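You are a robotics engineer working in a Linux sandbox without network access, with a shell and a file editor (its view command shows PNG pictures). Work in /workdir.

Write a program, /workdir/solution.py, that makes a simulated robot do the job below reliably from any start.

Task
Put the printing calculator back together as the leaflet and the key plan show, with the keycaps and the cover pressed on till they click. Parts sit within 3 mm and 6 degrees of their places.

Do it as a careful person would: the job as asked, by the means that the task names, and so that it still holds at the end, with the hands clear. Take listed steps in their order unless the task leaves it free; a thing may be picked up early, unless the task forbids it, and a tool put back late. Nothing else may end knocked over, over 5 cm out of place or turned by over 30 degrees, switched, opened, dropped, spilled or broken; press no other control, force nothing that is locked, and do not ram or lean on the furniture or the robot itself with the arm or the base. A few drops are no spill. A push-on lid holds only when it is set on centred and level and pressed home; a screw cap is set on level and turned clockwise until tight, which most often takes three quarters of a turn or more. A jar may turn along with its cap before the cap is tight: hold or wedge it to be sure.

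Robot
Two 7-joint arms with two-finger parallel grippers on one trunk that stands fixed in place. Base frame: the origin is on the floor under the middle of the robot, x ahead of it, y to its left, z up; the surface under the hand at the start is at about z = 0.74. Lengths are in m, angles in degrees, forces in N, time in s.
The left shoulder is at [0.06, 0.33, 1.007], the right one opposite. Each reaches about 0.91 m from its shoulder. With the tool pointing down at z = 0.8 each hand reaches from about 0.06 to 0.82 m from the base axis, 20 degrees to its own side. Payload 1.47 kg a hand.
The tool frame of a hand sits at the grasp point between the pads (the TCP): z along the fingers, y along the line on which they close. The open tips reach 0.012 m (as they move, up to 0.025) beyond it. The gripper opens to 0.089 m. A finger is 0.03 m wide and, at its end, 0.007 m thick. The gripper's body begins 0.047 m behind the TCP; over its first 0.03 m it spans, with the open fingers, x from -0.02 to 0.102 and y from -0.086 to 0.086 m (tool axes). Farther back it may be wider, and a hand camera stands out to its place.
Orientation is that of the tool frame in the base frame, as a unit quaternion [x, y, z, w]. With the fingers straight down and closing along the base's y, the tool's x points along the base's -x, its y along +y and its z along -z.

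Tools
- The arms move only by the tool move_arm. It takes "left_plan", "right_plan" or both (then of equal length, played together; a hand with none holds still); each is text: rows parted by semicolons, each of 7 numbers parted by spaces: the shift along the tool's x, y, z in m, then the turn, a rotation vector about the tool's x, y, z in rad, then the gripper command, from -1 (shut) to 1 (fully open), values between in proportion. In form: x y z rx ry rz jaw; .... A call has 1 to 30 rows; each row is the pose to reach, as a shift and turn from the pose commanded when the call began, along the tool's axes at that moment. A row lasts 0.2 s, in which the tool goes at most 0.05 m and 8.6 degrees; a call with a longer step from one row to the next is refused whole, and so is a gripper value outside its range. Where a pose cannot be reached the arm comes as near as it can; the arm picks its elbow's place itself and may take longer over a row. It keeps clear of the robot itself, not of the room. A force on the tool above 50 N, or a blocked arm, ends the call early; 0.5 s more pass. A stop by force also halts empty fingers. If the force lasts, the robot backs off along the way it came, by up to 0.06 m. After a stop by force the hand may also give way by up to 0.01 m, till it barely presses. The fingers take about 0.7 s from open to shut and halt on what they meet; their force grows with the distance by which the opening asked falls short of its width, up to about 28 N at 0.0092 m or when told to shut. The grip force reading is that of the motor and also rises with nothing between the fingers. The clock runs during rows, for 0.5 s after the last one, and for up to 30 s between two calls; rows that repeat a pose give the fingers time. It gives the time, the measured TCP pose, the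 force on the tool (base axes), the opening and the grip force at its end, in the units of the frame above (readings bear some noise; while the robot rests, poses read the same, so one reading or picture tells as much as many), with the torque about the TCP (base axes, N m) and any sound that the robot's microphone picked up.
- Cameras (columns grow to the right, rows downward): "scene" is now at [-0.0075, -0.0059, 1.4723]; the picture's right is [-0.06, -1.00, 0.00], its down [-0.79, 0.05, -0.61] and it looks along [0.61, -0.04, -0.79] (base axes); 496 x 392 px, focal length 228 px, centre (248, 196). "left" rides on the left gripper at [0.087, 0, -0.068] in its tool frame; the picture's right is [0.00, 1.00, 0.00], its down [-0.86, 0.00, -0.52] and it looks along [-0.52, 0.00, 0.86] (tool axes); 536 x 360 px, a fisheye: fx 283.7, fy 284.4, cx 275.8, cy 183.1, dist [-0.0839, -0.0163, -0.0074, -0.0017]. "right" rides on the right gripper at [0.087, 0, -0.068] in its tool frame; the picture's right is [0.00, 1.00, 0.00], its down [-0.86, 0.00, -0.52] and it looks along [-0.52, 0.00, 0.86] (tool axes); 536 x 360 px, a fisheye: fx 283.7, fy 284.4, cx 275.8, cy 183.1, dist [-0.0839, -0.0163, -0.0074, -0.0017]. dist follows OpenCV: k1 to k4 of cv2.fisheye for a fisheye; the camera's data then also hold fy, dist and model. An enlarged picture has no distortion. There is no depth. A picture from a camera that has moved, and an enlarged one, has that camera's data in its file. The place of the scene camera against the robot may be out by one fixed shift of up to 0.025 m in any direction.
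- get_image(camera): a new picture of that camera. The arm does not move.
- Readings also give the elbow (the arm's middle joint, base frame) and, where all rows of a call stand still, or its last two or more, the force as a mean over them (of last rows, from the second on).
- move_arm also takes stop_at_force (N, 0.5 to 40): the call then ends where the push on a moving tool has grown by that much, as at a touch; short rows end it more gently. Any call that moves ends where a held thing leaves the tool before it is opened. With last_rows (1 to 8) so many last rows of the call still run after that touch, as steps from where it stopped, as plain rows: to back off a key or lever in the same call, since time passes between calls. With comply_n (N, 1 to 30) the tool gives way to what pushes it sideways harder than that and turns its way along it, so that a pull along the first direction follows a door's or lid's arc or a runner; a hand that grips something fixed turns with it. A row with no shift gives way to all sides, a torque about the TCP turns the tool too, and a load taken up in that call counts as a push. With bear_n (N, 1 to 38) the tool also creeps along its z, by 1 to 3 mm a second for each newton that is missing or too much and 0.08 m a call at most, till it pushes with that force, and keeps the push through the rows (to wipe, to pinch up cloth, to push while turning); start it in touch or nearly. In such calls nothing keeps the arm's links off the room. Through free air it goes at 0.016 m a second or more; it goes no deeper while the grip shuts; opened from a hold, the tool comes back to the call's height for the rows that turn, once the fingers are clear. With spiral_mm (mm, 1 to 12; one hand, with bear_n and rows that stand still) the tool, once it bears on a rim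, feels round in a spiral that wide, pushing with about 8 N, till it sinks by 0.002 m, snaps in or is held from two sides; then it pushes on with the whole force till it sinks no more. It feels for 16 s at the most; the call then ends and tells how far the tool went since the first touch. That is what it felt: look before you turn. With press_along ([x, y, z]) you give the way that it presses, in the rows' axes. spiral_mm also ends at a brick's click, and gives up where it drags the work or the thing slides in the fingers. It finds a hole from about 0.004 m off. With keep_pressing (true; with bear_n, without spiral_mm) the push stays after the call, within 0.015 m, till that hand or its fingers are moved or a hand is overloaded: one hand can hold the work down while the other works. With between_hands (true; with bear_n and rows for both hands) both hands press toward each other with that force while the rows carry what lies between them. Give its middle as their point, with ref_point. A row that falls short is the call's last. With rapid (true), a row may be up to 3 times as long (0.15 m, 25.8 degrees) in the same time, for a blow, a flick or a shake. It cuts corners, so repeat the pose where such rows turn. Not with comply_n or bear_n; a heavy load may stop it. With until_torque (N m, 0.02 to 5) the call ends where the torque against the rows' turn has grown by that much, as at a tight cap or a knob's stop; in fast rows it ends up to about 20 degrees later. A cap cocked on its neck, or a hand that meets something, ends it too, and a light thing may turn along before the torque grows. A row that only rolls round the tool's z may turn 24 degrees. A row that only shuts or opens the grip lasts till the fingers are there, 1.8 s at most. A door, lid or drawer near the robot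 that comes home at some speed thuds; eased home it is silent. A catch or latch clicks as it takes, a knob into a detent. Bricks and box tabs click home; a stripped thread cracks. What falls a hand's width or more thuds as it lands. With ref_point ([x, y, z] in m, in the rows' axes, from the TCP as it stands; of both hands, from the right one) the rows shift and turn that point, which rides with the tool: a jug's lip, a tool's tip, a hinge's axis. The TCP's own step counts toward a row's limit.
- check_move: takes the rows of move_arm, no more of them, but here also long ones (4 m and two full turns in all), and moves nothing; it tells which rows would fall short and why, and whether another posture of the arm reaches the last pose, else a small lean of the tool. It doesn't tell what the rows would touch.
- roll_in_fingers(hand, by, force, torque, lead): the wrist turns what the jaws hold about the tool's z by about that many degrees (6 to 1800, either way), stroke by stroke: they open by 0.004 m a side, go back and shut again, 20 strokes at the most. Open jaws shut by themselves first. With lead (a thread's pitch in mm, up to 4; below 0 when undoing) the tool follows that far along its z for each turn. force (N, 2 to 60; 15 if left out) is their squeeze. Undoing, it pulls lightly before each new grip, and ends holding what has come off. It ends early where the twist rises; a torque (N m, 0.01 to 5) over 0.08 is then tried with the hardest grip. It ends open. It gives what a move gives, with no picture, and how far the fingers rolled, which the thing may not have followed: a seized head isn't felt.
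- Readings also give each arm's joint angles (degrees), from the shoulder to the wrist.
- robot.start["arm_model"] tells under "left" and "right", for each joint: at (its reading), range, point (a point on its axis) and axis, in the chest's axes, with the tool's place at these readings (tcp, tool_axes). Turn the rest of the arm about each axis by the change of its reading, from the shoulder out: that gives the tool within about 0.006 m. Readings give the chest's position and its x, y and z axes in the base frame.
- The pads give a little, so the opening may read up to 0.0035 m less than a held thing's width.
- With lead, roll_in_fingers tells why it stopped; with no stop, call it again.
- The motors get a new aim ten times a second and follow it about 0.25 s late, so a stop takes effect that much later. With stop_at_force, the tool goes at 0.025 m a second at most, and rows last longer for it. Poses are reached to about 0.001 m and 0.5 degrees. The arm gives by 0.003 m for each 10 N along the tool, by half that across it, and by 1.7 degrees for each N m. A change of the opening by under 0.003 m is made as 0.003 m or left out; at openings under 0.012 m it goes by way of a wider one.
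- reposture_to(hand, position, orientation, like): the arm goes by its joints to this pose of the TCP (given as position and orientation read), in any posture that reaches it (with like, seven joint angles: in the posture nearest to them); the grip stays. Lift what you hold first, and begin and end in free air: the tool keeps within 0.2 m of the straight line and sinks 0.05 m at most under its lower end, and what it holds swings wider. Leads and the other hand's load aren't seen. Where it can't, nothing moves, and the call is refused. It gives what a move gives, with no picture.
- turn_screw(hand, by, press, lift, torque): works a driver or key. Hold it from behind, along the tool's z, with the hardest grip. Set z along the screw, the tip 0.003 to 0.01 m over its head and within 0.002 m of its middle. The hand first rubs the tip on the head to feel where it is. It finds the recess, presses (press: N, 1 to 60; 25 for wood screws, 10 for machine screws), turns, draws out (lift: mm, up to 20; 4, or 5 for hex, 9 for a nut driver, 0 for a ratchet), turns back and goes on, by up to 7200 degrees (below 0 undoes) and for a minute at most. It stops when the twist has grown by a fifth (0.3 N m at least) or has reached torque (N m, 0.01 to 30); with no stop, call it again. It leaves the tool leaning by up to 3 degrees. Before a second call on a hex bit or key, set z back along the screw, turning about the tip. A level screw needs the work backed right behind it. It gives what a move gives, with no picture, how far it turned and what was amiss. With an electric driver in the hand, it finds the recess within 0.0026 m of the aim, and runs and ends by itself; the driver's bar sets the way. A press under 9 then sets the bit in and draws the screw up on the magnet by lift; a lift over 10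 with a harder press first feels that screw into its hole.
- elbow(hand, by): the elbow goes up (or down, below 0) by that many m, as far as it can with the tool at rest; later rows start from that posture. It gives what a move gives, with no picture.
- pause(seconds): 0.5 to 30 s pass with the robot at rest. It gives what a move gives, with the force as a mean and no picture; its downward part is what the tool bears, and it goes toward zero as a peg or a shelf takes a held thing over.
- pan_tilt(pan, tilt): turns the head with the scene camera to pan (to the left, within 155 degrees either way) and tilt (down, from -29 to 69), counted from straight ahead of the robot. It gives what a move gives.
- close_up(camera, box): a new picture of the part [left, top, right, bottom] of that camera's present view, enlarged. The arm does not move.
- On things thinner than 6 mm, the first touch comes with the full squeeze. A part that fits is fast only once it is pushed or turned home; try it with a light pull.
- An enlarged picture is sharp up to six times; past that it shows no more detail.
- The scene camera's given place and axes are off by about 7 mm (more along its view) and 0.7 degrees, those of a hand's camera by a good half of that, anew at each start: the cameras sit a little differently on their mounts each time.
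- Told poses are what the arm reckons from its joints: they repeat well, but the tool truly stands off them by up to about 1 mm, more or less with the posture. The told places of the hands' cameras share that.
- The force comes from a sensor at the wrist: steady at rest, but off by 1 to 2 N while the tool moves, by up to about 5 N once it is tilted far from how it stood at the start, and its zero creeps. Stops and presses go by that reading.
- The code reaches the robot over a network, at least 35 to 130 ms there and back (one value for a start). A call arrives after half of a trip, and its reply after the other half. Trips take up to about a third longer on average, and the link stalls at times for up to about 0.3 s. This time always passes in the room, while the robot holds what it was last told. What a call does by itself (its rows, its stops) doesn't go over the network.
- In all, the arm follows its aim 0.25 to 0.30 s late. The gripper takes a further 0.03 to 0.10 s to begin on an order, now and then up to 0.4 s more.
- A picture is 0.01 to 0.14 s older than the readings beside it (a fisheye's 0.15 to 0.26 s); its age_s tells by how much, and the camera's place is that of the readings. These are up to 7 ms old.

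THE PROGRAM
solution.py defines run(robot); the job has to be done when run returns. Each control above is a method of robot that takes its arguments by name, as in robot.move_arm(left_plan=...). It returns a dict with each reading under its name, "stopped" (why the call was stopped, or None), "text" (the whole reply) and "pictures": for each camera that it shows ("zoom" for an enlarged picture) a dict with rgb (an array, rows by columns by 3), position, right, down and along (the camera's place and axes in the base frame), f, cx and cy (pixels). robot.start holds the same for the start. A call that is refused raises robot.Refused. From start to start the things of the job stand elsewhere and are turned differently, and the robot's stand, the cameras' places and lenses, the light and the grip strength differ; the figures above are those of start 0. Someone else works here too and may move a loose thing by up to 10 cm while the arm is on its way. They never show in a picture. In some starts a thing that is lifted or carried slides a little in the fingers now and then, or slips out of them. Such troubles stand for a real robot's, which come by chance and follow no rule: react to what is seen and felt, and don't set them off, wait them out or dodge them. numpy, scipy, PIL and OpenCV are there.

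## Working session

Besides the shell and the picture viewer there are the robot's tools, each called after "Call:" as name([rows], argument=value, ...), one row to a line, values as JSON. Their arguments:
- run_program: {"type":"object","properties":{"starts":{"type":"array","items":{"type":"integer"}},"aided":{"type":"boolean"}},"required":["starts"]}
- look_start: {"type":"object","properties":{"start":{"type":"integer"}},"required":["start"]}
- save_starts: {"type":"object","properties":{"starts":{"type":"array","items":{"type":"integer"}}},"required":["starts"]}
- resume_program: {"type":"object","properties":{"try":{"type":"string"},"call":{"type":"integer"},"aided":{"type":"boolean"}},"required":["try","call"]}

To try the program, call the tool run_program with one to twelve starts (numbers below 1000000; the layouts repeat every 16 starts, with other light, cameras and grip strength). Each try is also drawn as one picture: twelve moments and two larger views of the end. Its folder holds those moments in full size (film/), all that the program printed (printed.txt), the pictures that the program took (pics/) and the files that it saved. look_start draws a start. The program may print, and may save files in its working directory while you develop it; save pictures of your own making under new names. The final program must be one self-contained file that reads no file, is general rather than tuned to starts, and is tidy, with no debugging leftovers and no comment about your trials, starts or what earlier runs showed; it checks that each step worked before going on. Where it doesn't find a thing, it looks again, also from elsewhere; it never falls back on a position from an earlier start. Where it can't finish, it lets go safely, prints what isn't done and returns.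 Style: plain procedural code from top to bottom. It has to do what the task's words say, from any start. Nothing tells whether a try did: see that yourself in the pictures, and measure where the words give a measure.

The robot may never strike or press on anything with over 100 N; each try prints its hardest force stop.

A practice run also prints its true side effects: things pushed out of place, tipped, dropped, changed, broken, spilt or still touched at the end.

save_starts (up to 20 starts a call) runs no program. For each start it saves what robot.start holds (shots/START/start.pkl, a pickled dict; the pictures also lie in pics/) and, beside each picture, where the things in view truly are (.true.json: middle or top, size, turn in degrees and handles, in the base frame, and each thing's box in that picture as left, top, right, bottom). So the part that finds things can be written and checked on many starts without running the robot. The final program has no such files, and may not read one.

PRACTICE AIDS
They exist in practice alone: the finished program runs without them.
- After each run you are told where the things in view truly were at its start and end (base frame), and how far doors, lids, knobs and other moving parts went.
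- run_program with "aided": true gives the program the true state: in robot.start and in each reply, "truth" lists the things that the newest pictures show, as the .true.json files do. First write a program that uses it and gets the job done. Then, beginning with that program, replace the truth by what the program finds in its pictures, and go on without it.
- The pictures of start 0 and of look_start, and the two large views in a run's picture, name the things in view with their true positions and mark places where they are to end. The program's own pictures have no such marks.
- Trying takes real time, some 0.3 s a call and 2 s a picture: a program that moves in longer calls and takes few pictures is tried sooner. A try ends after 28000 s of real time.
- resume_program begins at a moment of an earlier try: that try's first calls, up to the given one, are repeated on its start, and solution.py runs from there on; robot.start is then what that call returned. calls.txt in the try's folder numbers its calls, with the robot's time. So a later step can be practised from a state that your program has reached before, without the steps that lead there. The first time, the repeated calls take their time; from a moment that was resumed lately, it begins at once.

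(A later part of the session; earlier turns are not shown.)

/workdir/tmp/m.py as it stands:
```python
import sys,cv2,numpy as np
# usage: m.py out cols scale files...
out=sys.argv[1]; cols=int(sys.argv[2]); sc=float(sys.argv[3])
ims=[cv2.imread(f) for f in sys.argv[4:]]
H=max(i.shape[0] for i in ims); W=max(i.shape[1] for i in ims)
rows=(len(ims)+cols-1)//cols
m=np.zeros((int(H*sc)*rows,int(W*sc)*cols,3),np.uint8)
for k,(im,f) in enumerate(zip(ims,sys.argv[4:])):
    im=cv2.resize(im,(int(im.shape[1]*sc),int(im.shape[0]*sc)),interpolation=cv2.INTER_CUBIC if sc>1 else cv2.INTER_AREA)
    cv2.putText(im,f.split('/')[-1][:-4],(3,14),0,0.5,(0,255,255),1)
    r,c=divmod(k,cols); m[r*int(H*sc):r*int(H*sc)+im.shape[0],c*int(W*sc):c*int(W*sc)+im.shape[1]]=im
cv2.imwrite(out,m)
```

```bash
cd /workdir; cat runs/013_start7/out.txt | cut -c1-230; echo; head -130 runs/013_start14/out.txt | cut -c1-200
```

```text
   calculator found 0.9239766081871345
   calculator found 0.9508506616257089
   calculator found 0.9392156862745098
   calculator found 0.8823529411764706
   calculator found 0.6882217090069284
   calculator found 0.856
calibrated left 27 5 [  0.59  -1.71  -4.41  -0.03  -0.05   0.07 515.88 -58.44 -94.04  -0.09] 1.0757730048097658 [0.75 0.48 0.42 0.6  0.36 0.28]
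   calculator found 0.9320388349514563
   calculator found 0.9716981132075472
   calculator found 0.791005291005291
   calculator found 0.929637526652452
   calculator found 0.9638009049773756
calibrated right 21 5 [  2.82   1.34  -2.3    0.07  -0.09   0.06 514.65 -58.11 -93.86   0.01] 1.4725390316154119 [0.81 0.49 0.3  0.57 0.41 0.34]
   calculator found 0.9328125
scene mount [ 0.08  6.85  9.18 -0.49  0.57 -0.49]
   calculator found 0.9344262295081968
survey: kept [] leads [('cover', array([ 592., -368.])), ('roll', array([ 695., -298.])), ('cartridge', array([ 590., -203.])), ('platen', array([ 696., -144.])), ('cap', array([572., 181.])), ('cap', array([622., 214.])), ('cap',
   located cover score 0.86 share 1.00 likeness 1.00 [ 590.92 -369.7   755.59   -0.04    0.03  -85.24] off [-1.08 -1.7   1.29] False
   located roll score 1.04 share 1.00 likeness 1.00 [ 710.87 -303.58  764.46    0.01   -0.    167.02] off [15.87 -6.08  0.46] False
   located cartridge score 1.01 share 1.00 likeness 1.00 [ 590.27 -202.44  751.03   -0.01   -0.01   81.18] off [-0.23  0.56 -0.07] False
   located platen score 1.02 share 0.73 likeness 1.00 [ 694.25 -144.11  747.94    0.     -0.     58.17] off [-1.75 -0.11 -0.06] False
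   located 3 score 1.03 share 1.00 likeness 0.99 [ 703.67  -21.51  747.9    -0.01    0.   -104.45] off [ 0.67 -0.01  0.4 ] False
   located 9 score 1.04 share 0.98 likeness 0.99 [355.64 -62.81 747.58  -0.02   0.01 130.  ] off [2.14 0.69 0.08] False
   located 5 score 1.02 share 1.00 likeness 0.99 [462.43  64.52 747.65   0.     0.    61.86] off [ 2.43 -0.98  0.15] False
   located 00 score 1.05 share 1.00 likeness 0.99 [ 506.49   67.11  747.66   -0.05    0.01 -136.7 ] off [1.49 0.11 0.16] False
   located 4 score 1.04 share 1.00 likeness 0.99 [556.04  72.46 747.71   0.     0.    70.79] off [ 1.54 -0.54  0.21] False
   located . score 1.05 share 1.00 likeness 0.99 [574.4  179.51 747.69   0.     0.   155.48] off [ 1.9  -1.49  0.19] False
   located 7 score 1.03 share 0.99 likeness 0.99 [527.87 183.28 747.7   -0.07   0.01 171.63] off [ 1.87 -0.72  0.2 ] False
   located 8 score 1.05 share 0.99 likeness 0.99 [564.91 234.26 747.57   0.01  -0.03 -42.  ] off [ 1.41 -2.24  0.07] False
   located 1 score 1.05 share 1.00 likeness 0.98 [623.53 212.4  747.58   0.    -0.01 131.96] off [ 1.53 -1.6   0.08] False
   located 0 score 1.04 share 1.00 likeness 0.99 [617.49 321.48 747.89  -0.     0.01 -27.87] off [ 1.49 -3.52  0.39] False
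   located 2 score 1.01 share 1.00 likeness 0.99 [455.92 288.07 747.85  -0.    -0.   -83.42] off [ 1.92 -0.93  0.35] False
   located 6 score 1.03 share 1.00 likeness 0.99 [ 416.65  114.58  747.69   -0.     -0.   -147.09] off [1.65 1.08 0.19] False
loose {'cover': [590.9, -369.7, 755.6, -85], 'roll': [710.9, -303.6, 764.5, 167], 'cartridge': [590.3, -202.4, 751.0, 81], 'platen': [694.2, -144.1, 747.9, 58], '3': [703.7, -21.5, 747.9, -104], '9': [355.6, -62.8, 747.6, 130], '5
===== platen 166.8
   plan right cost 0.9 [ -0.     0.    22.54   0.   180.     0.  ] (584.8924423959843, 41.838925451125455) (493.59250670651, 55.026003857228254)
   located platen score 0.97 share 0.75 likeness 1.00 [ 693.95 -145.81  748.08    0.     -0.     58.1 ] off [-0.3  -1.71  0.14] False
   down short 0.6 r t 175.7 err [-0.24  0.71  0.59] 0.41 F [0.1, 0.2, 0.3] gap 0.0236   
   shut r t 176.9 err [-0.14  0.81  0.69] 0.13 F [-0.1, 0.1, 0.2] gap 0.0   
PICK FAILED
===== cartridge 180.2
   plan right cost 0.8 [   0.   -0.   25. -180.    0.    0.] (469.50527772812234, 67.66393715247237) (457.6683750665157, 61.05530410298014)
   located cartridge score 0.74 share 0.50 likeness 1.00 [ 583.51 -206.27  751.24    0.07   -0.09 -177.59] off [-6.75 -3.83  0.21] False
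   down short -0.2 r t 189.4 err [-0.29  0.34 -0.24] 0.29 F [0.1, 0.0, 0.4] gap 0.038   
   shut r t 190.9 err [-0.29  0.34 -0.04] 0.29 F [0.0, 0.1, 0.7] gap 0.0264   
   held cartridge share 0.52 change [ 0.12  1.08 -0.06  0.09  4.45  0.69]
   calc share 0.76 change [-0.51  0.89 -0.7   0.12 -0.09  0.02]
   above r t 200.9 err [ 0.18  0.93 -0.07] 0.19 F [0.1, 0.1, 0.3] gap 0.026   
   held cartridge share 0.51 change [ 1.11 -0.01  1.12  0.04 -0.46  0.09]
   calc share 0.72 change [-0.11 -0.19  0.43  0.01 -0.05 -0.  ]
   above r t 202.6 err [-0.13  0.26  0.64] 0.09 F [0.2, 0.2, 0.2] gap 0.026   
   from r t 203.8 err [-0.23  0.46  0.54] 0.09 F [0.3, 0.1, 0.3] gap 0.026   
   trial [0. 0. 0.] short 7.5 r t 205.4 err [0. 0. 0.] 0.00 F [-0.2, -0.4, 0.9] gap 0.026 STOP  
   from r t 207.9 err [ 0.23 -0.24  0.24] 0.09 F [0.1, 0.1, 0.4] gap 0.026   
   trial [0.9 0.  0. ] short 7.7 r t 209.6 err [0. 0. 0.] 0.00 F [0.0, 0.2, 1.0] gap 0.026 STOP  
   from r t 212.1 err [ 0.62 -0.94 -0.16] 0.22 F [0.3, 0.0, 0.3] gap 0.026   
   trial [0.45 0.78 0.  ] short 7.5 r t 213.6 err [0. 0. 0.] 0.00 F [0.4, 2.2, 0.4] gap 0.026 STOP  
   from r t 216.1 err [ 0.26 -1.24  0.14] 0.89 F [-0.1, 0.0, 0.2] gap 0.026   
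   trial [-0.45  0.78  0.  ] short 7.8 r t 217.5 err [0. 0. 0.] 0.00 F [-0.2, 0.3, 1.4] gap 0.026 STOP  
   from r t 220.0 err [-0.49 -1.04 -0.16] 0.43 F [0.1, 0.2, 0.1] gap 0.026   
   trial [-0.9  0.   0. ] short 7.3 r t 221.6 err [0. 0. 0.] 0.00 F [-0.1, 0.0, 0.7] gap 0.026 STOP  
   from r t 224.1 err [ 0.72 -0.34  0.24] 0.47 F [0.0, 0.0, 0.1] gap 0.026   
   trial [-0.45 -0.78  0.  ] short 7.5 r t 225.6 err [0. 0. 0.] 0.00 F [0.1, 0.0, 0.5] gap 0.026 STOP  
   from r t 228.1 err [-0.32  0.06 -0.06] 0.43 F [0.1, 0.1, 0.1] gap 0.026   
   trial [ 0.45 -0.78  0.  ] short 7.3 r t 229.6 err [0. 0. 0.] 0.00 F [0.1, 0.3, 0.6] gap 0.026 STOP  
   from r t 232.1 err [ 0.09 -0.54  0.14] 0.26 F [0.1, 0.1, 0.2] gap 0.026   
   trial [1.8 0.  0. ] short 9.2 r t 233.5 err [0. 0. 0.] 0.00 F [0.2, 0.0, 0.4] gap 0.026 STOP  
   from r t 235.9 err [ 0.11 -0.31 -0.47] 0.31 F [0.2, 0.2, 0.3] gap 0.026   
   trial [1.46 1.06 0.  ] short 9.3 r t 237.4 err [0. 0. 0.] 0.00 F [0.1, -0.1, 0.5] gap 0.026 STOP  
   from r t 239.8 err [ 0.2  -0.57 -0.67] 0.44 F [0.3, 0.0, 0.3] gap 0.026   
   trial [0.56 1.71 0.  ] short 7.3 r t 241.5 err [0. 0. 0.] 0.00 F [0.3, 0.3, 0.8] gap 0.026 STOP  
   from r t 244.0 err [-0.57 -0.88 -0.16] 0.34 F [0.1, 0.1, 0.2] gap 0.026   
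   trial [-0.56  1.71  0.  ] short 7.4 r t 245.5 err [0. 0. 0.] 0.00 F [-0.1, 0.0, 0.8] gap 0.026 STOP  
   from r t 248.0 err [-0.58 -0.42 -0.06] 0.47 F [0.2, 0.0, 0.0] gap 0.026   
   trial [-1.46  1.06  0.  ] short 7.5 r t 249.6 err [0. 0. 0.] 0.00 F [0.0, -0.2, 0.8] gap 0.026 STOP  
   from r t 252.1 err [-0.05  0.97 -0.16] 0.43 F [0.3, 0.0, -0.1] gap 0.026   
   trial [-1.8  0.   0. ] short 7.5 r t 253.6 err [0. 0. 0.] 0.00 F [-0.3, -0.2, 0.9] gap 0.026 STOP  
   from r t 256.1 err [0.33 0.04 0.14] 0.43 F [0.2, 0.1, 0.3] gap 0.026   
   trial [-1.46 -1.06  0.  ] short 7.4 r t 257.6 err [0. 0. 0.] 0.00 F [0.1, 0.1, 0.5] gap 0.026 STOP  
   from r t 260.1 err [-0.96 -0.11  0.04] 0.32 F [0.1, 0.1, 0.2] gap 0.026   
   trial [-0.56 -1.71  0.  ] short 7.5 r t 261.7 err [0. 0. 0.] 0.00 F [0.0, -0.1, 1.0] gap 0.026 STOP  
   from r t 264.2 err [-0.18  0.9  -0.36] 0.39 F [0.2, 0.0, 0.2] gap 0.026   
   trial [ 0.56 -1.71  0.  ] short 7.4 r t 265.7 err [0. 0. 0.] 0.00 F [0.2, 0.0, 0.7] gap 0.026 STOP  
   from r t 268.2 err [-0.58  0.64 -0.26] 0.14 F [0.1, 0.0, 0.2] gap 0.026   
   trial [ 1.46 -1.06  0.  ] short 7.2 r t 269.8 err [0. 0. 0.] 0.00 F [0.4, 2.6, 0.6] gap 0.026 STOP  
PUT FAILED

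   calculator found 0.9202733485193622
   calculator found 0.9626307922272048
   calculator found 0.9405204460966543
   calculator found 0.7864476386036962
   calculator found 0.8008565310492506
   calculator found 0.8229665071770335
calibrated left 27 5 [ -0.18   1.88  10.06   0.02   0.1   -0.13 582.04 -58.65 -94.46  -0.03] 1.118147766813877 [0.39 0.21 0.45 0.32 0.27 0.44]
   calculator found 0.9521276595744681
   calculator found 0.9458128078817734
   calculator found 0.8236914600550964
   calculator found 0.9292237442922374
   calculator found 0.8736383442265795
calibrated right 27 5 [ -2.29  -3.15  -9.61  -0.08   0.03   0.32 581.14 -59.1  -94.19   0.02] 1.068087307122222 [0.25 0.31 0.45 0.44 0.22 0.2 ]
   calculator found 0.9504716981132075
scene mount [ 8.95  8.55 -9.28 -0.03 -0.06  0.05]
   calculator found 0.9429223744292238
survey: kept [] leads [('cover', array([ 715., -386.])), ('roll', array([ 715., -212.])), ('cartridge', array([ 433., -204.])), ('platen', array([ 584., -292.])), ('cap', array([680., 343.])), ('cap',
   located cartridge score 1.00 share 0.99 likeness 1.00 [ 435.01 -205.4   750.98   -0.     -0.01    1.46] off [ 2.01 -0.9  -0.12] False
   located platen score 0.95 share 0.74 likeness 1.00 [ 580.41 -289.57  751.18   -0.      0.02   25.93] off [-3.59  2.43  3.18] True
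   located . score 0.60 share 0.49 likeness 0.20 [ 687.71 -203.94  747.5     0.     -0.     12.45] off [11.71 15.56  0.  ] False
   located roll score 1.03 share 1.00 likeness 1.00 [ 711.18 -215.22  764.77    0.     -0.03   13.07] off [-3.82 -2.72  0.77] False
   located cover score 0.80 share 0.98 likeness 1.00 [ 715.49 -382.92  755.44   -0.04    0.06 -139.92] off [0.49 3.08 1.14] False
   located 3 score 1.02 share 1.00 likeness 0.99 [596.48  66.79 747.79   0.     0.    24.34] off [ 1.48 -0.21  0.29] False
   located 2 score 1.02 share 0.95 likeness 0.99 [597.58 130.86 747.78   0.01   0.03 174.84] off [ 2.58 -0.64  0.28] False
   located 6 score 1.03 share 1.00 likeness 0.99 [ 522.62  130.48  747.84   -0.      0.   -160.11] off [2.62 0.48 0.34] False
   located 1 score 1.04 share 1.00 likeness 0.99 [478.17  85.85 747.73   0.01  -0.04  36.69] off [1.67 0.85 0.23] False
   located 7 score 1.00 share 0.90 likeness 0.99 [464.55 161.04 747.75  -0.05   0.04 167.87] off [1.55 1.04 0.25] False
   located 0 score 1.02 share 0.99 likeness 0.99 [518.08 261.75 747.91   0.     0.    74.35] off [ 2.58 -0.25  0.41] False
   located 4 score 1.04 share 1.00 likeness 0.99 [565.64 280.28 747.96  -0.03   0.07 -33.31] off [2.14 0.28 0.46] False
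   located 9 score 1.03 share 0.98 likeness 0.99 [ 611.96  245.36  747.97   -0.      0.   -145.02] off [ 1.96 -0.14  0.47] False
   located . score 1.04 share 1.00 likeness 0.99 [642.   196.67 748.01   0.04   0.07  11.65] off [2.   0.67 0.51] False
   located 8 score 1.01 share 1.00 likeness 0.99 [ 700.92  217.65  747.86   -0.01    0.   -168.79] off [0.92 0.65 0.36] False
   located 00 score 1.03 share 0.99 likeness 0.99 [ 682.67  342.78  747.9    -0.      0.   -103.69] off [ 2.17 -0.22  0.4 ] False
   located 5 score 1.01 share 1.00 likeness 0.99 [ 461.16  311.37  747.66    0.03    0.01 -147.31] off [ 1.16 -0.13  0.16] False
loose {'cartridge': [435.0, -205.4, 751.0, 1], 'platen': [580.4, -289.6, 751.2, 26], 'roll': [711.2, -215.2, 764.8, 13], 'cover': [715.5, -382.9, 755.4, -140], '3': [596.5, 66.8, 747.8, 24], '2': [597
===== platen 179.7
   plan right cost 4.5 [-16.02   0.    24.46 179.32  -0.    15.69] (392.7211333030235, 24.351908822224143) (521.9030378523335, 62.366515094463495)
   located platen score 1.00 share 0.77 likeness 1.00 [ 578.51 -290.49  750.27    0.94   -3.7    25.96] off [-1.9  -0.92 -0.91] True
   down short 0.3 r t 190.7 err [-0.   -0.66  0.28] 0.24 F [0.3, 0.0, 0.2] gap 0.024   
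   shut r t 191.9 err [-0.3  -0.46 -0.02] 0.28 F [0.2, 0.1, 0.0] gap 0.0159   
   held platen share 0.73 change [ 0.19  0.19  0.77 -0.   -0.51  0.26]
   calc share 0.81 change [-0.09  0.25  0.12 -0.06  0.01  0.01]
   above r t 200.4 err [-0.42 -0.1  -0.65] 0.29 F [0.0, 0.5, -0.1] gap 0.0159   
   held platen share 0.77 change [-0.42  0.14 -0.44 -0.    0.32 -0.02]
   calc share 0.81 change [ 0.18  0.02 -0.01  0.01 -0.02 -0.01]
   above r t 202.2 err [-0.47 -0.52 -0.49] 0.31 F [0.4, 0.2, -0.3] gap 0.0159   
   from r t 203.4 err [-0.47 -0.52 -0.49] 0.31 F [0.3, 0.4, -0.2] gap 0.0159   
   trial [0. 0. 0.] short 1.0 r t 206.3 err [ 0.15 -0.3   1.01] 0.42 F [0.4, 0.4, 2.5] gap 0.0159   
   calc share 0.85 change [-0.15 -0.2  -0.16 -0.03  0.01 -0.01]
   seated platen share 0.71 [-0.19 -0.1  -1.   -0.   -0.23 -0.5 ]
   sits True
===== cartridge 210.2
   plan right cost 0.5 [   0.   -0.   25. -180.    0.    0.] (319.53725019135163, -16.920578117311575) (518.6454956384612, 63.47400777612072)
   located cartridge score 0.43 share 0.99 likeness 1.00 [ 433.38 -205.83  750.8     0.02   -0.02    1.72] off [-1.63 -0.42 -0.18] False
   down short -0.2 r t 220.7 err [-0.17 -0.27 -0.2 ] 0.25 F [0.7, 0.2, 0.1] gap 0.0375   
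   shut r t 221.9 err [-0.17 -0.27  0.  ] 0.25 F [0.3, 0.2, 0.5] gap 0.03   
   held cartridge share 0.94 change [-1.8  -0.03 -1.34 -0.12 -0.32 -0.22]
   calc share 0.83 change [-0.02  0.28  0.21 -0.01  0.03 -0.  ]
   above r t 232.8 err [-0.56 -0.13 -0.59] 0.35 F [1.0, 0.2, -0.3] gap 0.03   
   held cartridge share 0.95 change [ 0.25  0.05  0.58  0.21 -0.46 -0.44]
   calc share 0.78 change [ 0.09 -0.1   0.04 -0.    0.01 -0.03]
   above r t 234.5 err [-0.07 -0.38 -0.63] 0.11 F [0.5, 0.2, -0.1] gap 0.03   
   from r t 235.8 err [-0.17 -0.38 -0.53] 0.11 F [0.6, 0.2, -0.3] gap 0.03   
   trial [0. 0. 0.] short 5.8 r t 237.7 err [0. 0. 0.] 0.00 F [0.5, 0.1, 0.1] gap 0.03 STOP  
   from r t 240.2 err [-0.11  0.82  0.27] 0.17 F [0.5, 0.5, -0.3] gap 0.03   
   trial [0.9 0.  0. ] short 6.5 r t 242.1 err [0. 0. 0.] 0.00 F [0.7, 0.4, 0.2] gap 0.03 STOP  
   from r t 244.6 err [-1.42 -0.27  0.27] 0.17 F [0.5, 0.5, -0.3] gap 0.03   
   trial [0.45 0.78 0.  ] short -0.2 r t 246.9 err [-0.5  -0.57 -0.23] 0.17 F [0.6, 0.3, -0.3] gap 0.03   
   calc share 0.81 change [-0.08  0.08 -0.35  0.   -0.01 -0.  ]
   seated cartridge share 0.60 [-0.51 -0.35  0.42  0.04 -0.35 -0.06]
   sits True
===== cover 250.8
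   plan right cost 1.3 [ -0.     0.    29.26   0.   180.     0.  ] (582.3692526581266, 44.712261883474746) (540.3697237516695, 59.78148914844957)
   located cover score 0.58 share 0.99 likeness 1.00 [ 714.87 -383.2   755.07   -0.06    0.   -140.02] off [-0.62 -0.28 -0.37] False
   down short -0.4 r t 259.4 err [-1.89 -1.   -0.42] 0.25 F [0.4, 0.3, 0.0] gap 0.064   
   shut r t 261.2 err [-1.89 -1.1  -0.22] 0.25 F [0.7, 0.5, -0.1] gap 0.0559   
   held cover share 0.94 change [-0.77 -0.73  0.84 -0.14  0.43  0.07]
   calc share 0.76 change [ 0.06  0.04  0.36 -0.01  0.02  0.01]
   above r t 269.5 err [-0.51 -0.32  0.12] 0.36 F [0.5, 0.0, -0.7] gap 0.0559   
   held cover share 0.93 change [ 0.27  0.1  -0.47  0.09 -0.21  0.01]
   calc share 0.72 change [ 0.16  0.05 -0.13  0.01 -0.03  0.  ]
   above r t 271.2 err [-0.18 -0.17  0.08] 0.31 F [0.8, 0.3, -0.7] gap 0.0559   
   from r t 272.5 err [-0.18 -0.17  0.18] 0.31 F [0.5, 0.1, -0.7] gap 0.0559   
   trial [0. 0. 0.] short 2.3 r t 274.5 err [0.23 0.24 2.28] 0.30 F [0.5, 0.2, 3.3] gap 0.0559   
   press 24 at 0.6 r t 283.7 err [0. 0. 0.] 0.00 F [0.2, -0.2, 0.7] gap 0.0 STOP  snap
   clicked True
   calc share 0.66 change [-0.1  -0.21  0.03 -0.01  0.01 -0.01]
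   seated cover share 0.87 [-0.07 -0.24  1.24 -0.22  0.13 -0.01]
   sits True
===== roll 286.6
   plan right cost 0.5 [  -0.     -0.     18.77 -127.28  127.28    0.  ] (585.5208109167932, -86.92492329845345) (605.6165037023579, -29.321395250399092)
   located roll score 0.93 share 0.97 likeness 1.00 [ 711.04 -215.53  764.5    -0.      0.01   13.05] off [-0.14 -0.3  -0.27] False
   down short -0.6 r t 300.0 err [-1.04 -0.48 -0.57] 0.19 F [0.8, 0.0, 0.0] gap 0.0648   
   shut r t 301.8 err [-0.94 -0.48 -0.17] 0.19 F [0.6, 0.4, -0.3] gap 0.0567   
   held roll share 0.78 change [-1.41  0.91  0.27  0.   -0.12 -0.07]
   calc share 0.58 change [-0.08  0.38 -0.1   0.03 -0.01  0.06]
   above r t 310.9 err [-1.27 -0.22 -0.15] 0.06 F [0.9, 0.3, -0.9] gap 0.0567   
   held roll share 0.61 change [-0.36 -0.01 -0.35 -0.    0.11 -0.23]
   calc share 0.66 change [ 0.02 -0.27  0.06  0.02 -0.03  0.04]
   above r t 312.7 err [-0.57 -0.38 -0.57] 0.30 F [0.6, 0.5, -0.9] gap 0.0567   
   from r t 313.9 err [-0.57 -0.48 -0.47] 0.30 F [0.7, 0.3, -0.8] gap 0.0567   
   trial [0. 0. 0.] short 0.1 r t 317.2 err [-0.85 -0.25  0.13] 0.31 F [0.5, -0.3, 0.4] gap 0.0567   
   calc share 0.64 change [-0.01  0.02  0.4   0.06 -0.03 -0.06]
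   seated roll share 1.00 [ 0.14 -0.91  0.26  0.    0.14 -0.06]
   sits True
===== 7 321.1
   plan left cost 1.1 [  0.     0.    22.58 127.28 127.28  -0.  ] (362.38188574414784, -79.47081964798086) (527.4468858756934, 29.02993194646219)
   located 7 score 1.02 share 0.96 likeness 0.96 [464.44 160.37 748.38   0.04   0.03 167.91] off [-0.11 -0.67  0.63] False
   down short 0.7 l t 340.4 err [-0.85 -0.68  0.74] 0.36 F [0.3, 0.4, 0.1] gap 0.0257   
   shut l t 341.6 err [-0.85 -0.68  0.74] 0.36 F [0.4, 0.3, -0.1] gap 0.0181   
   held 7 share 0.66 change [ 0.43  0.15 -0.16 -0.1  -0.01 -0.25]
   calc share 0.65 change [-0.17  0.91 -0.69 -0.   -0.02 -0.23]
   above l t 353.8 err [-1.47 -1.56  0.26] 0.45 F [0.3, 0.4, 0.2] gap 0.0181   
   held 7 share 0.61 change [ 0.54  0.69  0.83  0.4   0.12 -0.13]
   calc share 0.59 change [ 0.09 -0.19  0.08  0.01 -0.01 -0.07]
   above l t 355.5 err [-0.55 -1.05  0.62] 0.56 F [0.2, 0.5, 0.1] gap 0.0181   
   from l t 356.8 err [-0.55 -1.05  0.52] 0.56 F [0.0, 0.4, 0.1] gap 0.0181   
   trial [0. 0. 0.] short 4.7 l t 358.3 err [0. 0. 0.] 0.00 F [-0.3, 0.1, 0.5] gap 0.0181 STOP  
   from l t 360.8 err [ 0.32 -0.35 -0.39] 0.22 F [0.0, 0.1, -0.2] gap 0.0181   
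   trial [0.9 0.  0. ] short 0.2 l t 362.4 err [1.22 0.47 0.21] 0.31 F [2.0, 1.8, 0.5] gap 0.0181   
   press 24 at 1.7 l t 371.9 err [0. 0. 0.] 0.00 F [0.1, 0.3, 0.0] gap 0.0 STOP  snap
   clicked True
   calc share 0.66 change [ 0.27 -0.17 -0.34 -0.04  0.01 -0.  ]
   seated 7 share 0.95 [-0.08  0.91  2.15 -0.03 -0.15 -3.05]
   sits False
===== 8 374.8
   plan left cost 4.2 [  0.     0.    26.08 127.28 127.28  -0.  ] (574.8787919955088, -68.84662520677985) (541.9593672316553, 30.884157374558868)
   located 8 score 1.02 share 0.91 likeness 0.99 [ 701.08  216.92  748.08   -0.02   -0.03 -168.88] off [ 0.16 -0.74  0.21] False
   down short 0.7 l t 386.0 err [ 0.22 -0.23  0.74] 0.44 F [0.1, 0.3, 0.0] gap 0.0259   
   shut l t 387.3 err [ 0.32 -0.33  0.84] 0.44 F [0.0, 0.1, 0.2] gap 0.0181   
```

View /workdir/runs/013_start14/film.png

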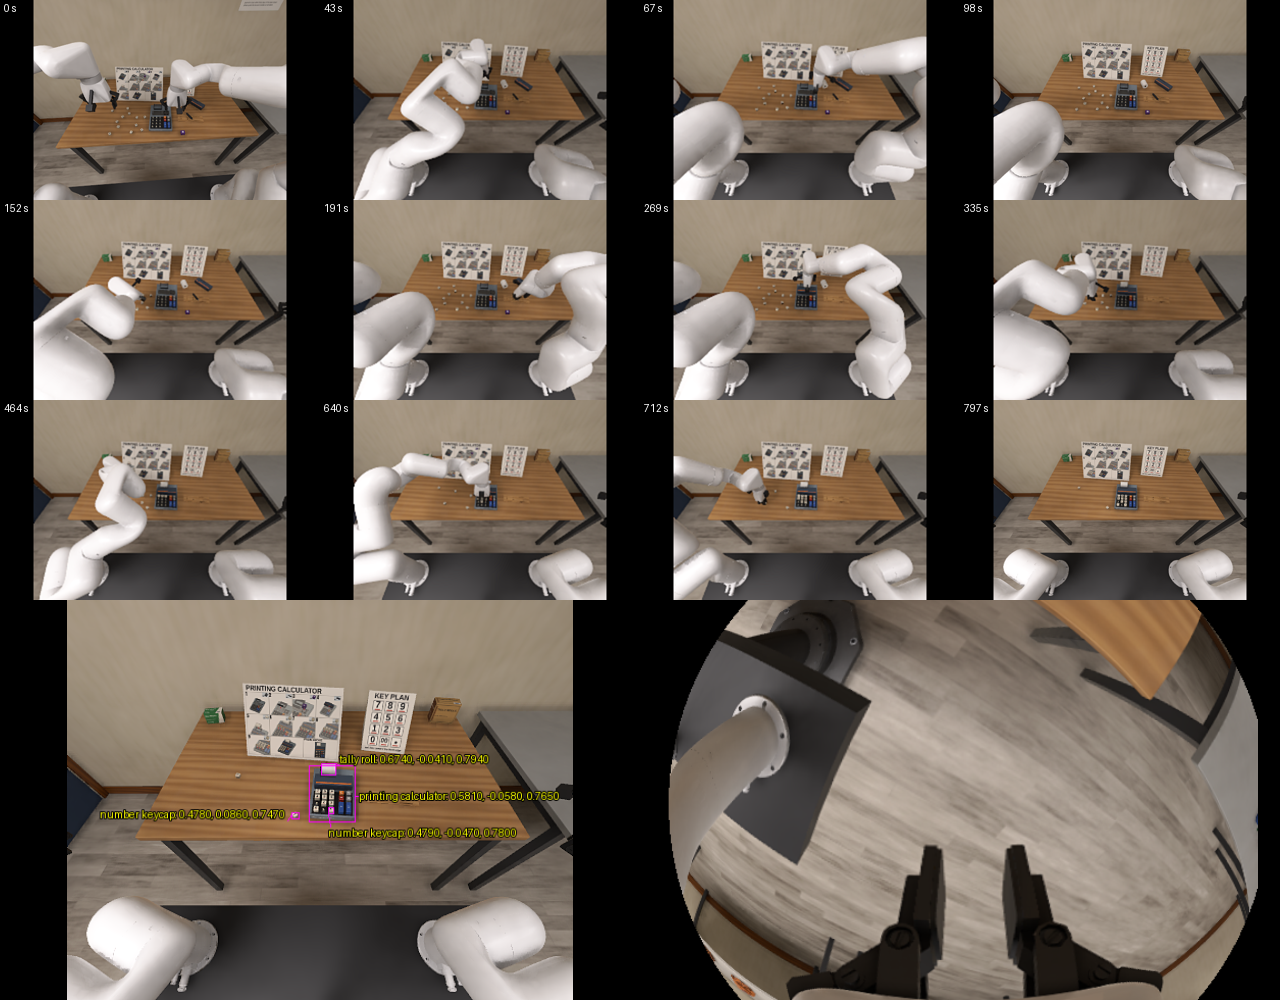

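```bash
cd /workdir; tail -n +130 runs/013_start14/out.txt | grep -v "above\|from\|shut\|down short\|calc share" | cut -c1-170; ls runs/013_start7 runs/013_start14 | grep jpg | tr '\n' ' '
```

```text
   held 8 share 0.73 change [ 0.25 -0.24  0.05 -0.05 -0.16 -0.79]
   held 8 share 0.73 change [ 0.07  0.95  0.65  0.38  0.03 -0.04]
   trial [0. 0. 0.] short 4.8 l t 403.2 err [0. 0. 0.] 0.00 F [0.0, 0.2, 0.5] gap 0.0181 STOP  
   trial [0.9 0.  0. ] short 1.3 l t 407.5 err [1.22 0.7  1.3 ] 0.44 F [3.6, -0.1, 0.4] gap 0.0181   
   press 24 at 1.3 l t 416.8 err [0. 0. 0.] 0.00 F [0.3, 0.5, 0.7] gap 0.0 STOP  snap
   clicked True
   seated 8 share 0.92 [-0.09  0.62  2.86 -0.13  0.1   1.48]
   sits False
===== 9 419.7
   plan left cost 4.2 [  0.     0.    26.08 127.28 127.28  -0.  ] (482.62634436659715, -46.29767246519378) (555.8092303919376, 33.0229275368611)
   located 9 score 1.00 share 0.81 likeness 0.99 [ 612.15  244.7   747.89    0.02   -0.02 -145.09] off [ 0.19 -0.66 -0.08] False
   held 9 share 0.71 change [ 0.63  0.09 -0.05 -0.23  0.28 -0.29]
   held 9 share 0.70 change [-0.31  0.37  0.19  0.25 -0.09 -0.07]
   trial [0. 0. 0.] short 0.2 l t 447.0 err [0.87 0.71 0.2 ] 0.57 F [2.8, 0.0, 0.5] gap 0.0181   
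   press 24 at 1.3 l t 456.4 err [0. 0. 0.] 0.00 F [-0.5, 0.9, 1.4] gap 0.0 STOP  snap
   clicked True
   seated 9 share 0.94 [ 0.03  0.79  1.76 -0.19  0.21 -0.17]
   sits True
===== 4 459.3
   plan left cost 1.2 [  0.     0.    26.08 127.28 127.28  -0.  ] (432.6658686566969, 62.29724964728259) (504.6935325162017, 30.02969131445446)
   located 4 score 1.02 share 0.92 likeness 0.98 [565.62 281.14 748.03   0.02  -0.01 -33.63] off [-0.01  0.86  0.07] False
   held 4 share 0.77 change [ 1.32  0.7  -0.12 -0.14 -0.14 -0.15]
   held 4 share 0.70 change [-0.06  0.37 -0.09 -0.   -0.1   0.04]
   trial [0. 0. 0.] short -0.0 l t 482.8 err [ 0.9  -0.03 -0.01] 0.27 F [3.0, 0.0, 0.5] gap 0.0181   
   press 24 at 1.3 l t 492.1 err [0. 0. 0.] 0.00 F [-0.4, 1.0, 1.8] gap 0.0 STOP  snap
   clicked True
   seated 4 share 0.99 [-0.26  0.96  2.23 -0.23 -0.16 -1.29]
   sits False
===== 5 495.0
   plan left cost 4.1 [  0.     0.    26.08 127.28 127.28  -0.  ] (325.7774544615426, -54.643554075924584) (519.223506747077, 32.22081913057496)
   located 5 score 0.98 share 0.81 likeness 0.97 [ 462.47  311.28  747.81    0.03   -0.01 -147.25] off [ 1.31 -0.08  0.15] False
   held 5 share 0.76 change [ 0.27  0.18  0.54 -0.08 -0.12 -0.49]
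   held 5 share 0.68 change [-0.03 -0.01 -0.09  0.05  0.15  0.05]
   trial [0. 0. 0.] short -1.2 l t 522.9 err [ 0.66  0.63 -1.19] 0.08 F [1.1, -1.0, -0.2] gap 0.0181   
   press 24 at 1.1 l t 531.9 err [0. 0. 0.] 0.00 F [-0.7, 1.2, 1.7] gap 0.0 STOP  snap
   clicked True
   seated 5 share 0.97 [-0.2   0.61  1.88 -0.25  0.01 -0.36]
   sits True
===== 6 534.8
   plan left cost 4.2 [  0.     0.    26.08 127.28 127.28  -0.  ] (428.045651785028, -46.782404494326435) (534.1474237843361, 34.43506116955585)
   located 6 score 1.02 share 0.91 likeness 0.98 [ 522.88  129.87  748.12    0.01   -0.03 -160.19] off [ 0.26 -0.61  0.28] False
   held 6 share 0.77 change [ 1.05 -0.1  -0.04 -0.18  0.04 -0.42]
   held 6 share 0.70 change [ 0.02  0.01  0.11  0.06  0.06 -0.06]
   trial [0. 0. 0.] short -0.6 l t 561.9 err [ 0.58 -0.54 -0.59] 0.32 F [1.0, 1.0, -0.2] gap 0.0181   
   press 24 at 2.4 l t 570.9 err [0. 0. 0.] 0.00 F [-0.4, 0.7, 2.7] gap 0.0 STOP  
   press 32 at 1.2 l t 575.3 err [0. 0. 0.] 0.00 F [-0.3, 0.4, 2.8] gap 0.0 STOP  snap
   clicked True
   seated 6 share 0.97 [-0.06  0.63  1.72 -0.21  0.03  0.17]
   sits True
===== 1 578.2
   plan right cost 1.7 [  0.     0.    26.08 127.28 127.28  -0.  ] (513.7537346380795, 81.84641338268408) (487.3206337545667, -41.09479686402172)
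   located 1 score 1.05 share 1.00 likeness 0.99 [477.36  85.55 748.11   0.01   0.01  36.99] off [-0.81 -0.3   0.37] False
PICK FAILED
===== 2 603.0
   plan left cost 1.3 [  0.     0.    26.08 127.28 127.28  -0.  ] (497.4657946908441, -74.83842543179973) (496.2716777694405, 33.75291431531807)
   located 2 score 1.04 share 0.95 likeness 0.97 [597.42 131.42 748.24   0.     0.01 174.78] off [-0.16  0.56  0.47] False
   held 2 share 0.73 change [ 0.96  0.14  0.95 -0.17  0.49  0.07]
   held 2 share 0.68 change [ 0.68  0.87  0.89  0.63  0.03 -0.04]
   trial [0. 0. 0.] short 4.7 l t 640.1 err [0. 0. 0.] 0.00 F [0.3, 0.1, 0.8] gap 0.0181 STOP  
   trial [0.9 0.  0. ] short 3.6 l t 644.4 err [0. 0. 0.] 0.00 F [0.5, 0.1, 0.7] gap 0.0181 STOP  
   trial [0.45 0.78 0.  ] short 0.3 l t 648.7 err [0.63 0.35 0.26] 0.28 F [0.5, 0.6, -0.4] gap 0.0181   
   press 24 at 1.4 l t 657.9 err [0. 0. 0.] 0.00 F [0.7, 0.1, 1.0] gap 0.0 STOP  snap
   clicked True
   seated 2 share 0.95 [-0.16  0.67  1.82 -0.21 -0.18 -0.07]
   sits True
===== 3 660.8
   plan left cost 4.3 [   0.     -0.     26.08 -180.      0.      0.  ] (521.7632550077419, 50.47651890250277) (512.2560514214506, -53.95259925889764)
   located 3 score 1.01 share 0.62 likeness 0.95 [596.95  67.49 747.66   0.01   0.    24.15] off [ 0.47  0.69 -0.13] False
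   held 3 share 0.73 change [ 1.53  0.24  1.73 -0.18 -0.01 -0.37]
   held 3 share 0.75 change [-0.03 -0.38 -0.29  0.22  0.76 -0.23]
   trial [0. 0. 0.] short 0.2 l t 685.7 err [-0.07 -0.    0.23] 0.47 F [0.4, 0.2, 0.5] gap 0.0181   
   press 24 at 1.3 l t 695.1 err [0. 0. 0.] 0.00 F [0.0, 0.3, 0.6] gap 0.0 STOP  snap
   clicked True
   seated 3 share 1.00 [ 0.61 -0.    2.04 -0.16  0.05  1.11]
   sits False
===== 0 698.0
   plan left cost 1.5 [   0.     -0.     26.08 -180.      0.      0.  ] (387.40386504897623, 82.8290491754351) (459.63698140760545, -56.90998223306909)
   located 0 score 1.02 share 1.00 likeness 0.98 [518.63 263.23 748.34   0.01  -0.01  74.48] off [0.54 1.48 0.43] False
   held 0 share 0.70 change [ 0.05  0.24 -0.33 -0.28  1.1  -0.33]
   held 0 share 0.75 change [ 0.92 -0.05  0.98  0.08 -0.88  0.1 ]
   trial [0. 0. 0.] short 0.2 l t 729.4 err [-0.3   0.15  0.17] 0.25 F [1.2, -1.3, 1.3] gap 0.0181   
   press 24 at 0.2 l t 738.8 err [0. 0. 0.] 0.00 F [0.0, 1.1, 2.8] gap 0.0 STOP  snap
   clicked True
   seated 0 share 0.98 [ 0.59 -0.02  0.53  0.01 -0.31 -0.09]
   sits True
===== 00 741.7
   plan left cost 4.0 [  0.     0.    26.08 127.28 127.28  -0.  ] (546.9983578943758, -14.86739175542951) (476.75103909644764, 35.515950248539994)
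   located 00 score 1.03 share 0.71 likeness 0.81 [ 682.8   343.69  747.63    0.      0.   -103.54] off [ 0.13  0.91 -0.28] False
PICK FAILED
===== . 747.3
   plan left cost 1.9 [  0.     0.    26.08 127.28 127.28  -0.  ] (521.6464232638497, 114.56435185636053) (492.7487188216159, 37.74374284359453)
   located . score 1.03 share 1.00 likeness 0.96 [642.47 197.89 748.38   0.01  -0.    11.77] off [0.47 1.22 0.37] False
   held . share 0.53 change [ 0.6  -0.46 -0.14 -0.88 -0.09 -0.33]
   held . share 0.65 change [ 0.27  0.16  0.22 -0.14 -0.05 -0.03]
   trial [0. 0. 0.] short 1.4 l t 776.7 err [ 0.24 -1.59  1.41] 0.19 F [-1.3, 0.6, 3.5] gap 0.0181   
   press 24 at 0.5 l t 786.0 err [0. 0. 0.] 0.00 F [-0.4, 0.6, 2.6] gap 0.0 STOP  snap
   clicked True
   seated . share 0.89 [ 0.04  0.73  2.11  0.09 -0.1   1.74]
   sits False
f001_locate_cartridge.jpg f002_locate_platen.jpg f003_locate_dot.jpg f004_locate_roll.jpg f005_locate_cover.jpg f006_locate_3.jpg f007_locate_2.jpg f008_locate_6.jpg f009_locate_1.jpg f010_locate_7.jpg f011_locate_0.jpg f012_locate_4.jpg f013_locate_9.jpg f014_locate_dot.jpg f015_locate_8.jpg f016_locate_00.jpg f017_locate_5.jpg f018_locate_platen.jpg f019_held_platen.jpg f020_calc.jpg f021_held_platen.jpg f022_calc.jpg f023_calc.jpg f024_seated_platen.jpg f025_locate_cartridge.jpg f026_held_cartridge.jpg f027_calc.jpg f028_held_cartridge.jpg f029_calc.jpg f030_calc.jpg f031_seated_cartridge.jpg f032_locate_cover.jpg f033_held_cover.jpg f034_calc.jpg f035_held_cover.jpg f036_calc.jpg f037_calc.jpg f038_seated_cover.jpg f039_locate_roll.jpg f040_held_roll.jpg f041_calc.jpg f042_held_roll.jpg f043_calc.jpg f044_calc.jpg f045_seated_roll.jpg f046_locate_7.jpg f047_held_7.jpg f048_calc.jpg f049_held_7.jpg f050_calc.jpg f051_calc.jpg f052_seated_7.jpg f053_locate_8.jpg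 f054_held_8.jpg f055_calc.jpg f056_held_8.jpg f057_calc.jpg f058_calc.jpg f059_seated_8.jpg f060_locate_9.jpg f061_held_9.jpg f062_calc.jpg f063_held_9.jpg f064_calc.jpg f065_calc.jpg f066_seated_9.jpg f067_locate_4.jpg f068_held_4.jpg f069_calc.jpg f070_held_4.jpg f071_calc.jpg f072_calc.jpg f073_seated_4.jpg f074_locate_5.jpg f075_held_5.jpg f076_calc.jpg f077_held_5.jpg f078_calc.jpg f079_calc.jpg f080_seated_5.jpg f081_locate_6.jpg f082_held_6.jpg f083_calc.jpg f084_held_6.jpg f085_calc.jpg f086_calc.jpg f087_seated_6.jpg f088_locate_1.jpg f089_locate_2.jpg f090_held_2.jpg f091_calc.jpg f092_held_2.jpg f093_calc.jpg f094_calc.jpg f095_seated_2.jpg f096_locate_3.jpg f097_held_3.jpg f098_calc.jpg f099_held_3.jpg f100_calc.jpg f101_calc.jpg f102_seated_3.jpg f103_locate_0.jpg f104_held_0.jpg f105_calc.jpg f106_held_0.jpg f107_calc.jpg f108_calc.jpg f109_seated_0.jpg f110_locate_00.jpg f111_locate_dot.jpg f112_held_dot.jpg f113_calc.jpg f114_held_dot.jpg f115_calc.jpg f116_calc.jpg f117_seated_dot.jpg f001_locate_cover.jpg f002_locate_roll.jpg f003_locate_cartridge.jpg f004_locate_platen.jpg f005_locate_3.jpg f006_locate_9.jpg f007_locate_5.jpg f008_locate_00.jpg f009_locate_4.jpg f010_locate_dot.jpg f011_locate_7.jpg f012_locate_8.jpg f013_locate_1.jpg f014_locate_0.jpg f015_locate_2.jpg f016_locate_6.jpg f017_locate_platen.jpg f018_locate_cartridge.jpg f019_held_cartridge.jpg f020_calc.jpg f021_held_cartridge.jpg f022_calc.jpg 
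```

```bash
cd /workdir/runs; python ../tmp/m.py ../tmp/a.png 4 0.85 013_start7/f017* 013_start7/f018* 013_start7/f019* 013_start7/f020* 013_start14/f{026,027,033,034,047,048,052,110}*; grep -n "" 013_start14/calls.txt | sed -n '335,362p' | cut -c1-220
```

```text
335:335 556.9 s move_arm
336:336 557.0 s close_up
337:337 557.2 s close_up
338:338 558.7 s move_arm
339:339 560.0 s move_arm
340:340 561.9 s move_arm
341:341 563.1 s move_arm
342:342 564.5 s move_arm
343:343 565.9 s move_arm
344:344 567.1 s move_arm
345:345 570.9 s move_arm
346:346 572.2 s move_arm
347:347 575.3 s move_arm
348:348 576.5 s move_arm
349:349 578.2 s move_arm
350:350 578.3 s close_up
351:351 578.8 s close_up
352:352 584.0 s move_arm
353:353 585.2 s move_arm
354:354 590.1 s move_arm
355:355 594.9 s move_arm
356:356 596.4 s move_arm
357:357 596.5 s close_up
358:358 598.1 s move_arm
359:359 600.1 s move_arm
360:360 601.2 s move_arm
361:361 603.0 s move_arm
362:362 608.1 s move_arm
```

View /workdir/tmp/a.png

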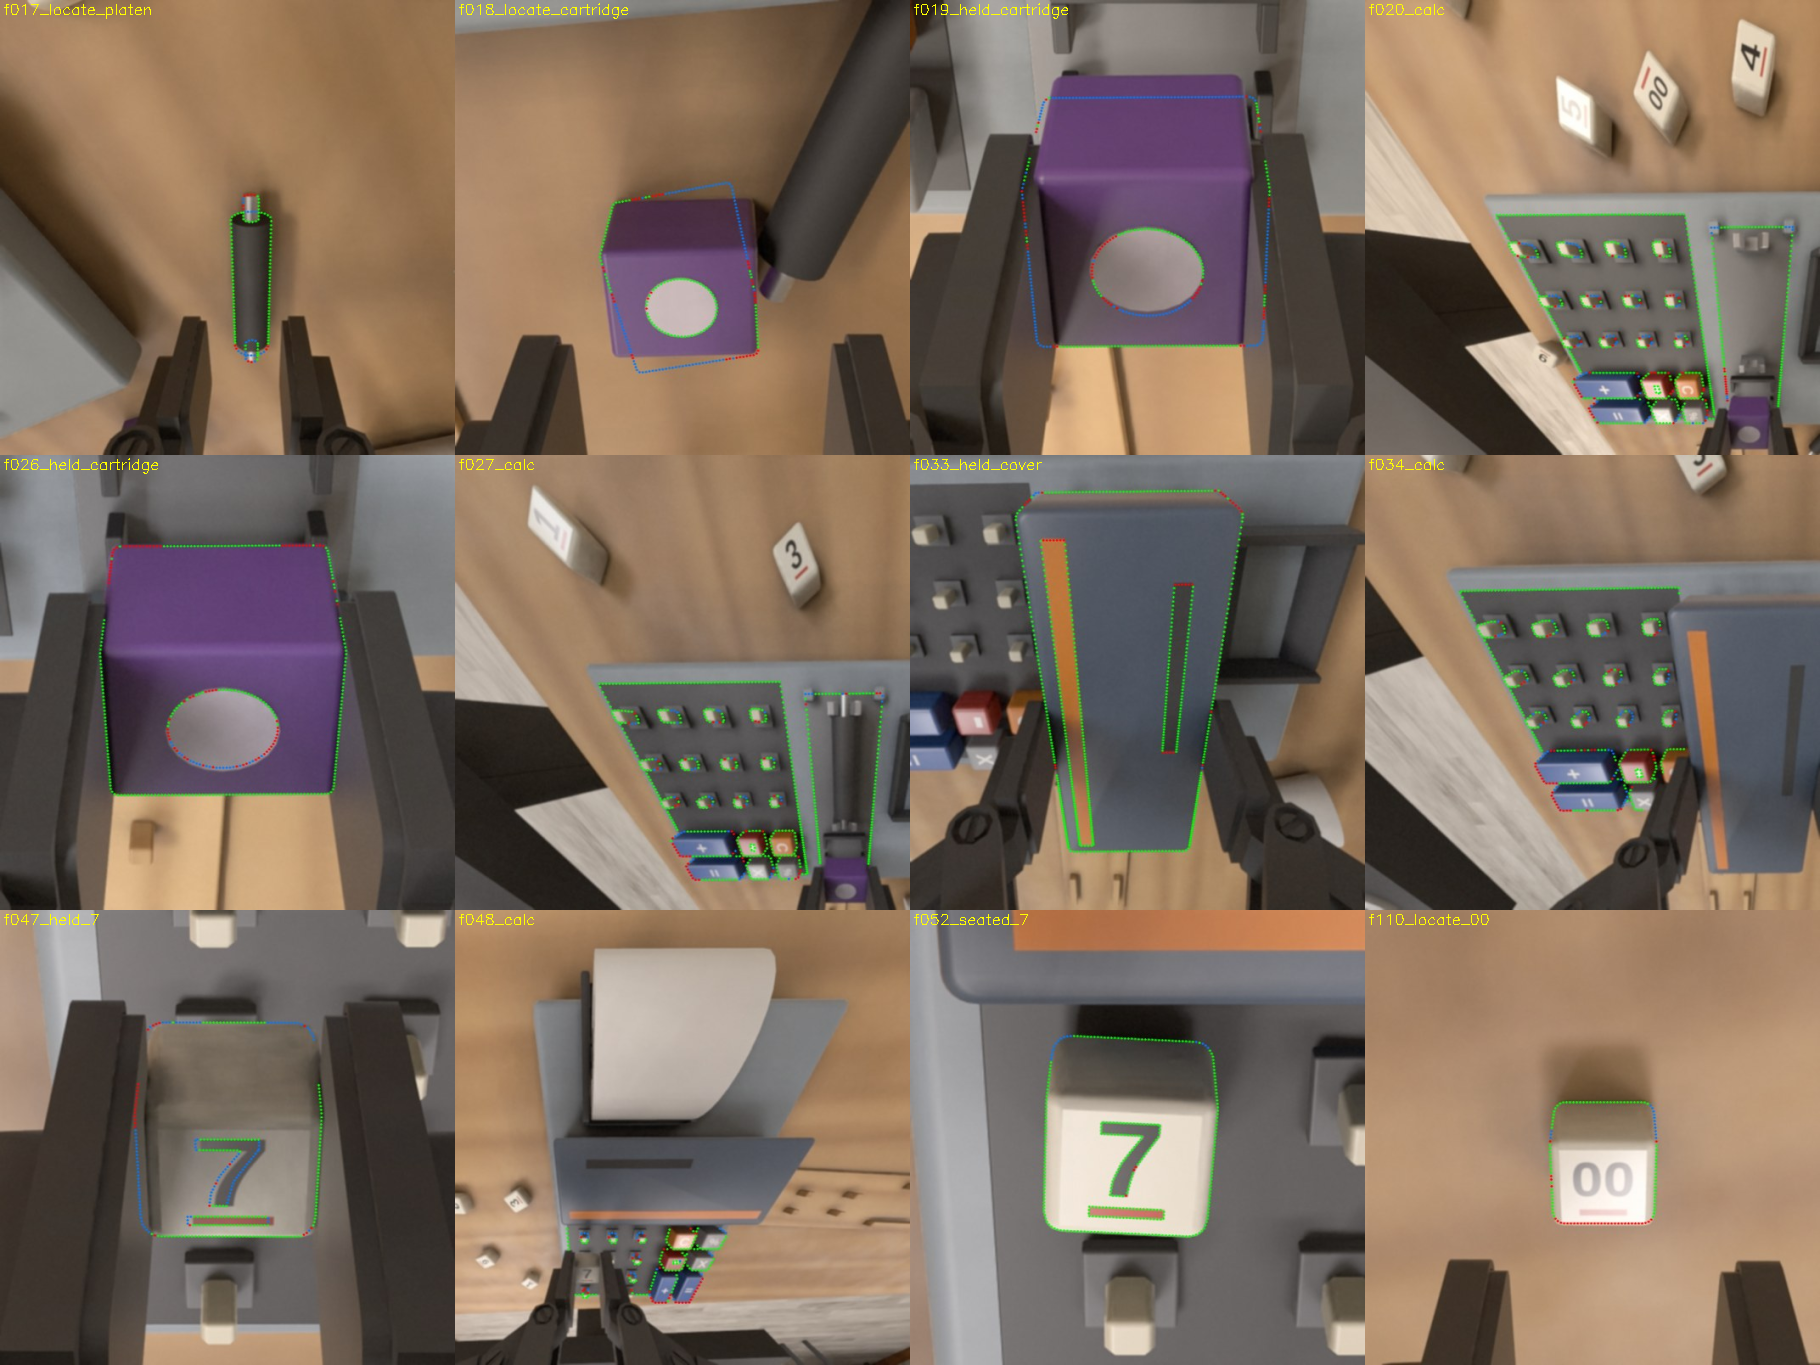

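```bash
cd /workdir/runs; grep -A6 "===== 1 " 013_start14/out.txt | cut -c1-200; ls 013_start14/pics | head -30 | tr '\n' ' '; ls 013_start14/pics | wc -l; cat 013_start14/pics/357_zoom.json; du -sh 013_start14; df -h . | tail -1; python ../tmp/m.py ../tmp/a.png 3 1 013_start14/f088* 013_start14/f{097,098}*
```

```text
===== 1 578.2
   plan right cost 1.7 [  0.     0.    26.08 127.28 127.28  -0.  ] (513.7537346380795, 81.84641338268408) (487.3206337545667, -41.09479686402172)
   located 1 score 1.05 share 1.00 likeness 0.99 [477.36  85.55 748.11   0.01   0.01  36.99] off [-0.81 -0.3   0.37] False
   down short 3.4 r t 600.1 err [-0.96  0.75  3.42] 0.35 F [0.2, 0.5, -0.3] gap 0.0257   
PICK FAILED
===== 2 603.0
   plan left cost 1.3 [  0.     0.    26.08 127.28 127.28  -0.  ] (497.4657946908441, -74.83842543179973) (496.2716777694405, 33.75291431531807)
000_left.json 000_left.png 000_right.json 000_right.png 000_scene.json 000_scene.png 008_scene.json 008_scene.png 009_zoom.json 009_zoom.png 010_zoom.json 010_zoom.png 011_zoom.json 011_zoom.png 012_zoom.json 012_zoom.png 013_zoom.json 013_zoom.png 014_zoom.json 014_zoom.png 018_zoom.json 018_zoom.png 021_zoom.json 021_zoom.png 023_zoom.json 023_zoom.png 026_zoom.json 026_zoom.png 029_zoom.json 029_zoom.png 304
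57M	013_start14
/dev/vda        252G  2.3G   79G   3% /cat: 013_start14/pics/357_zoom.json: No such file or directory
```

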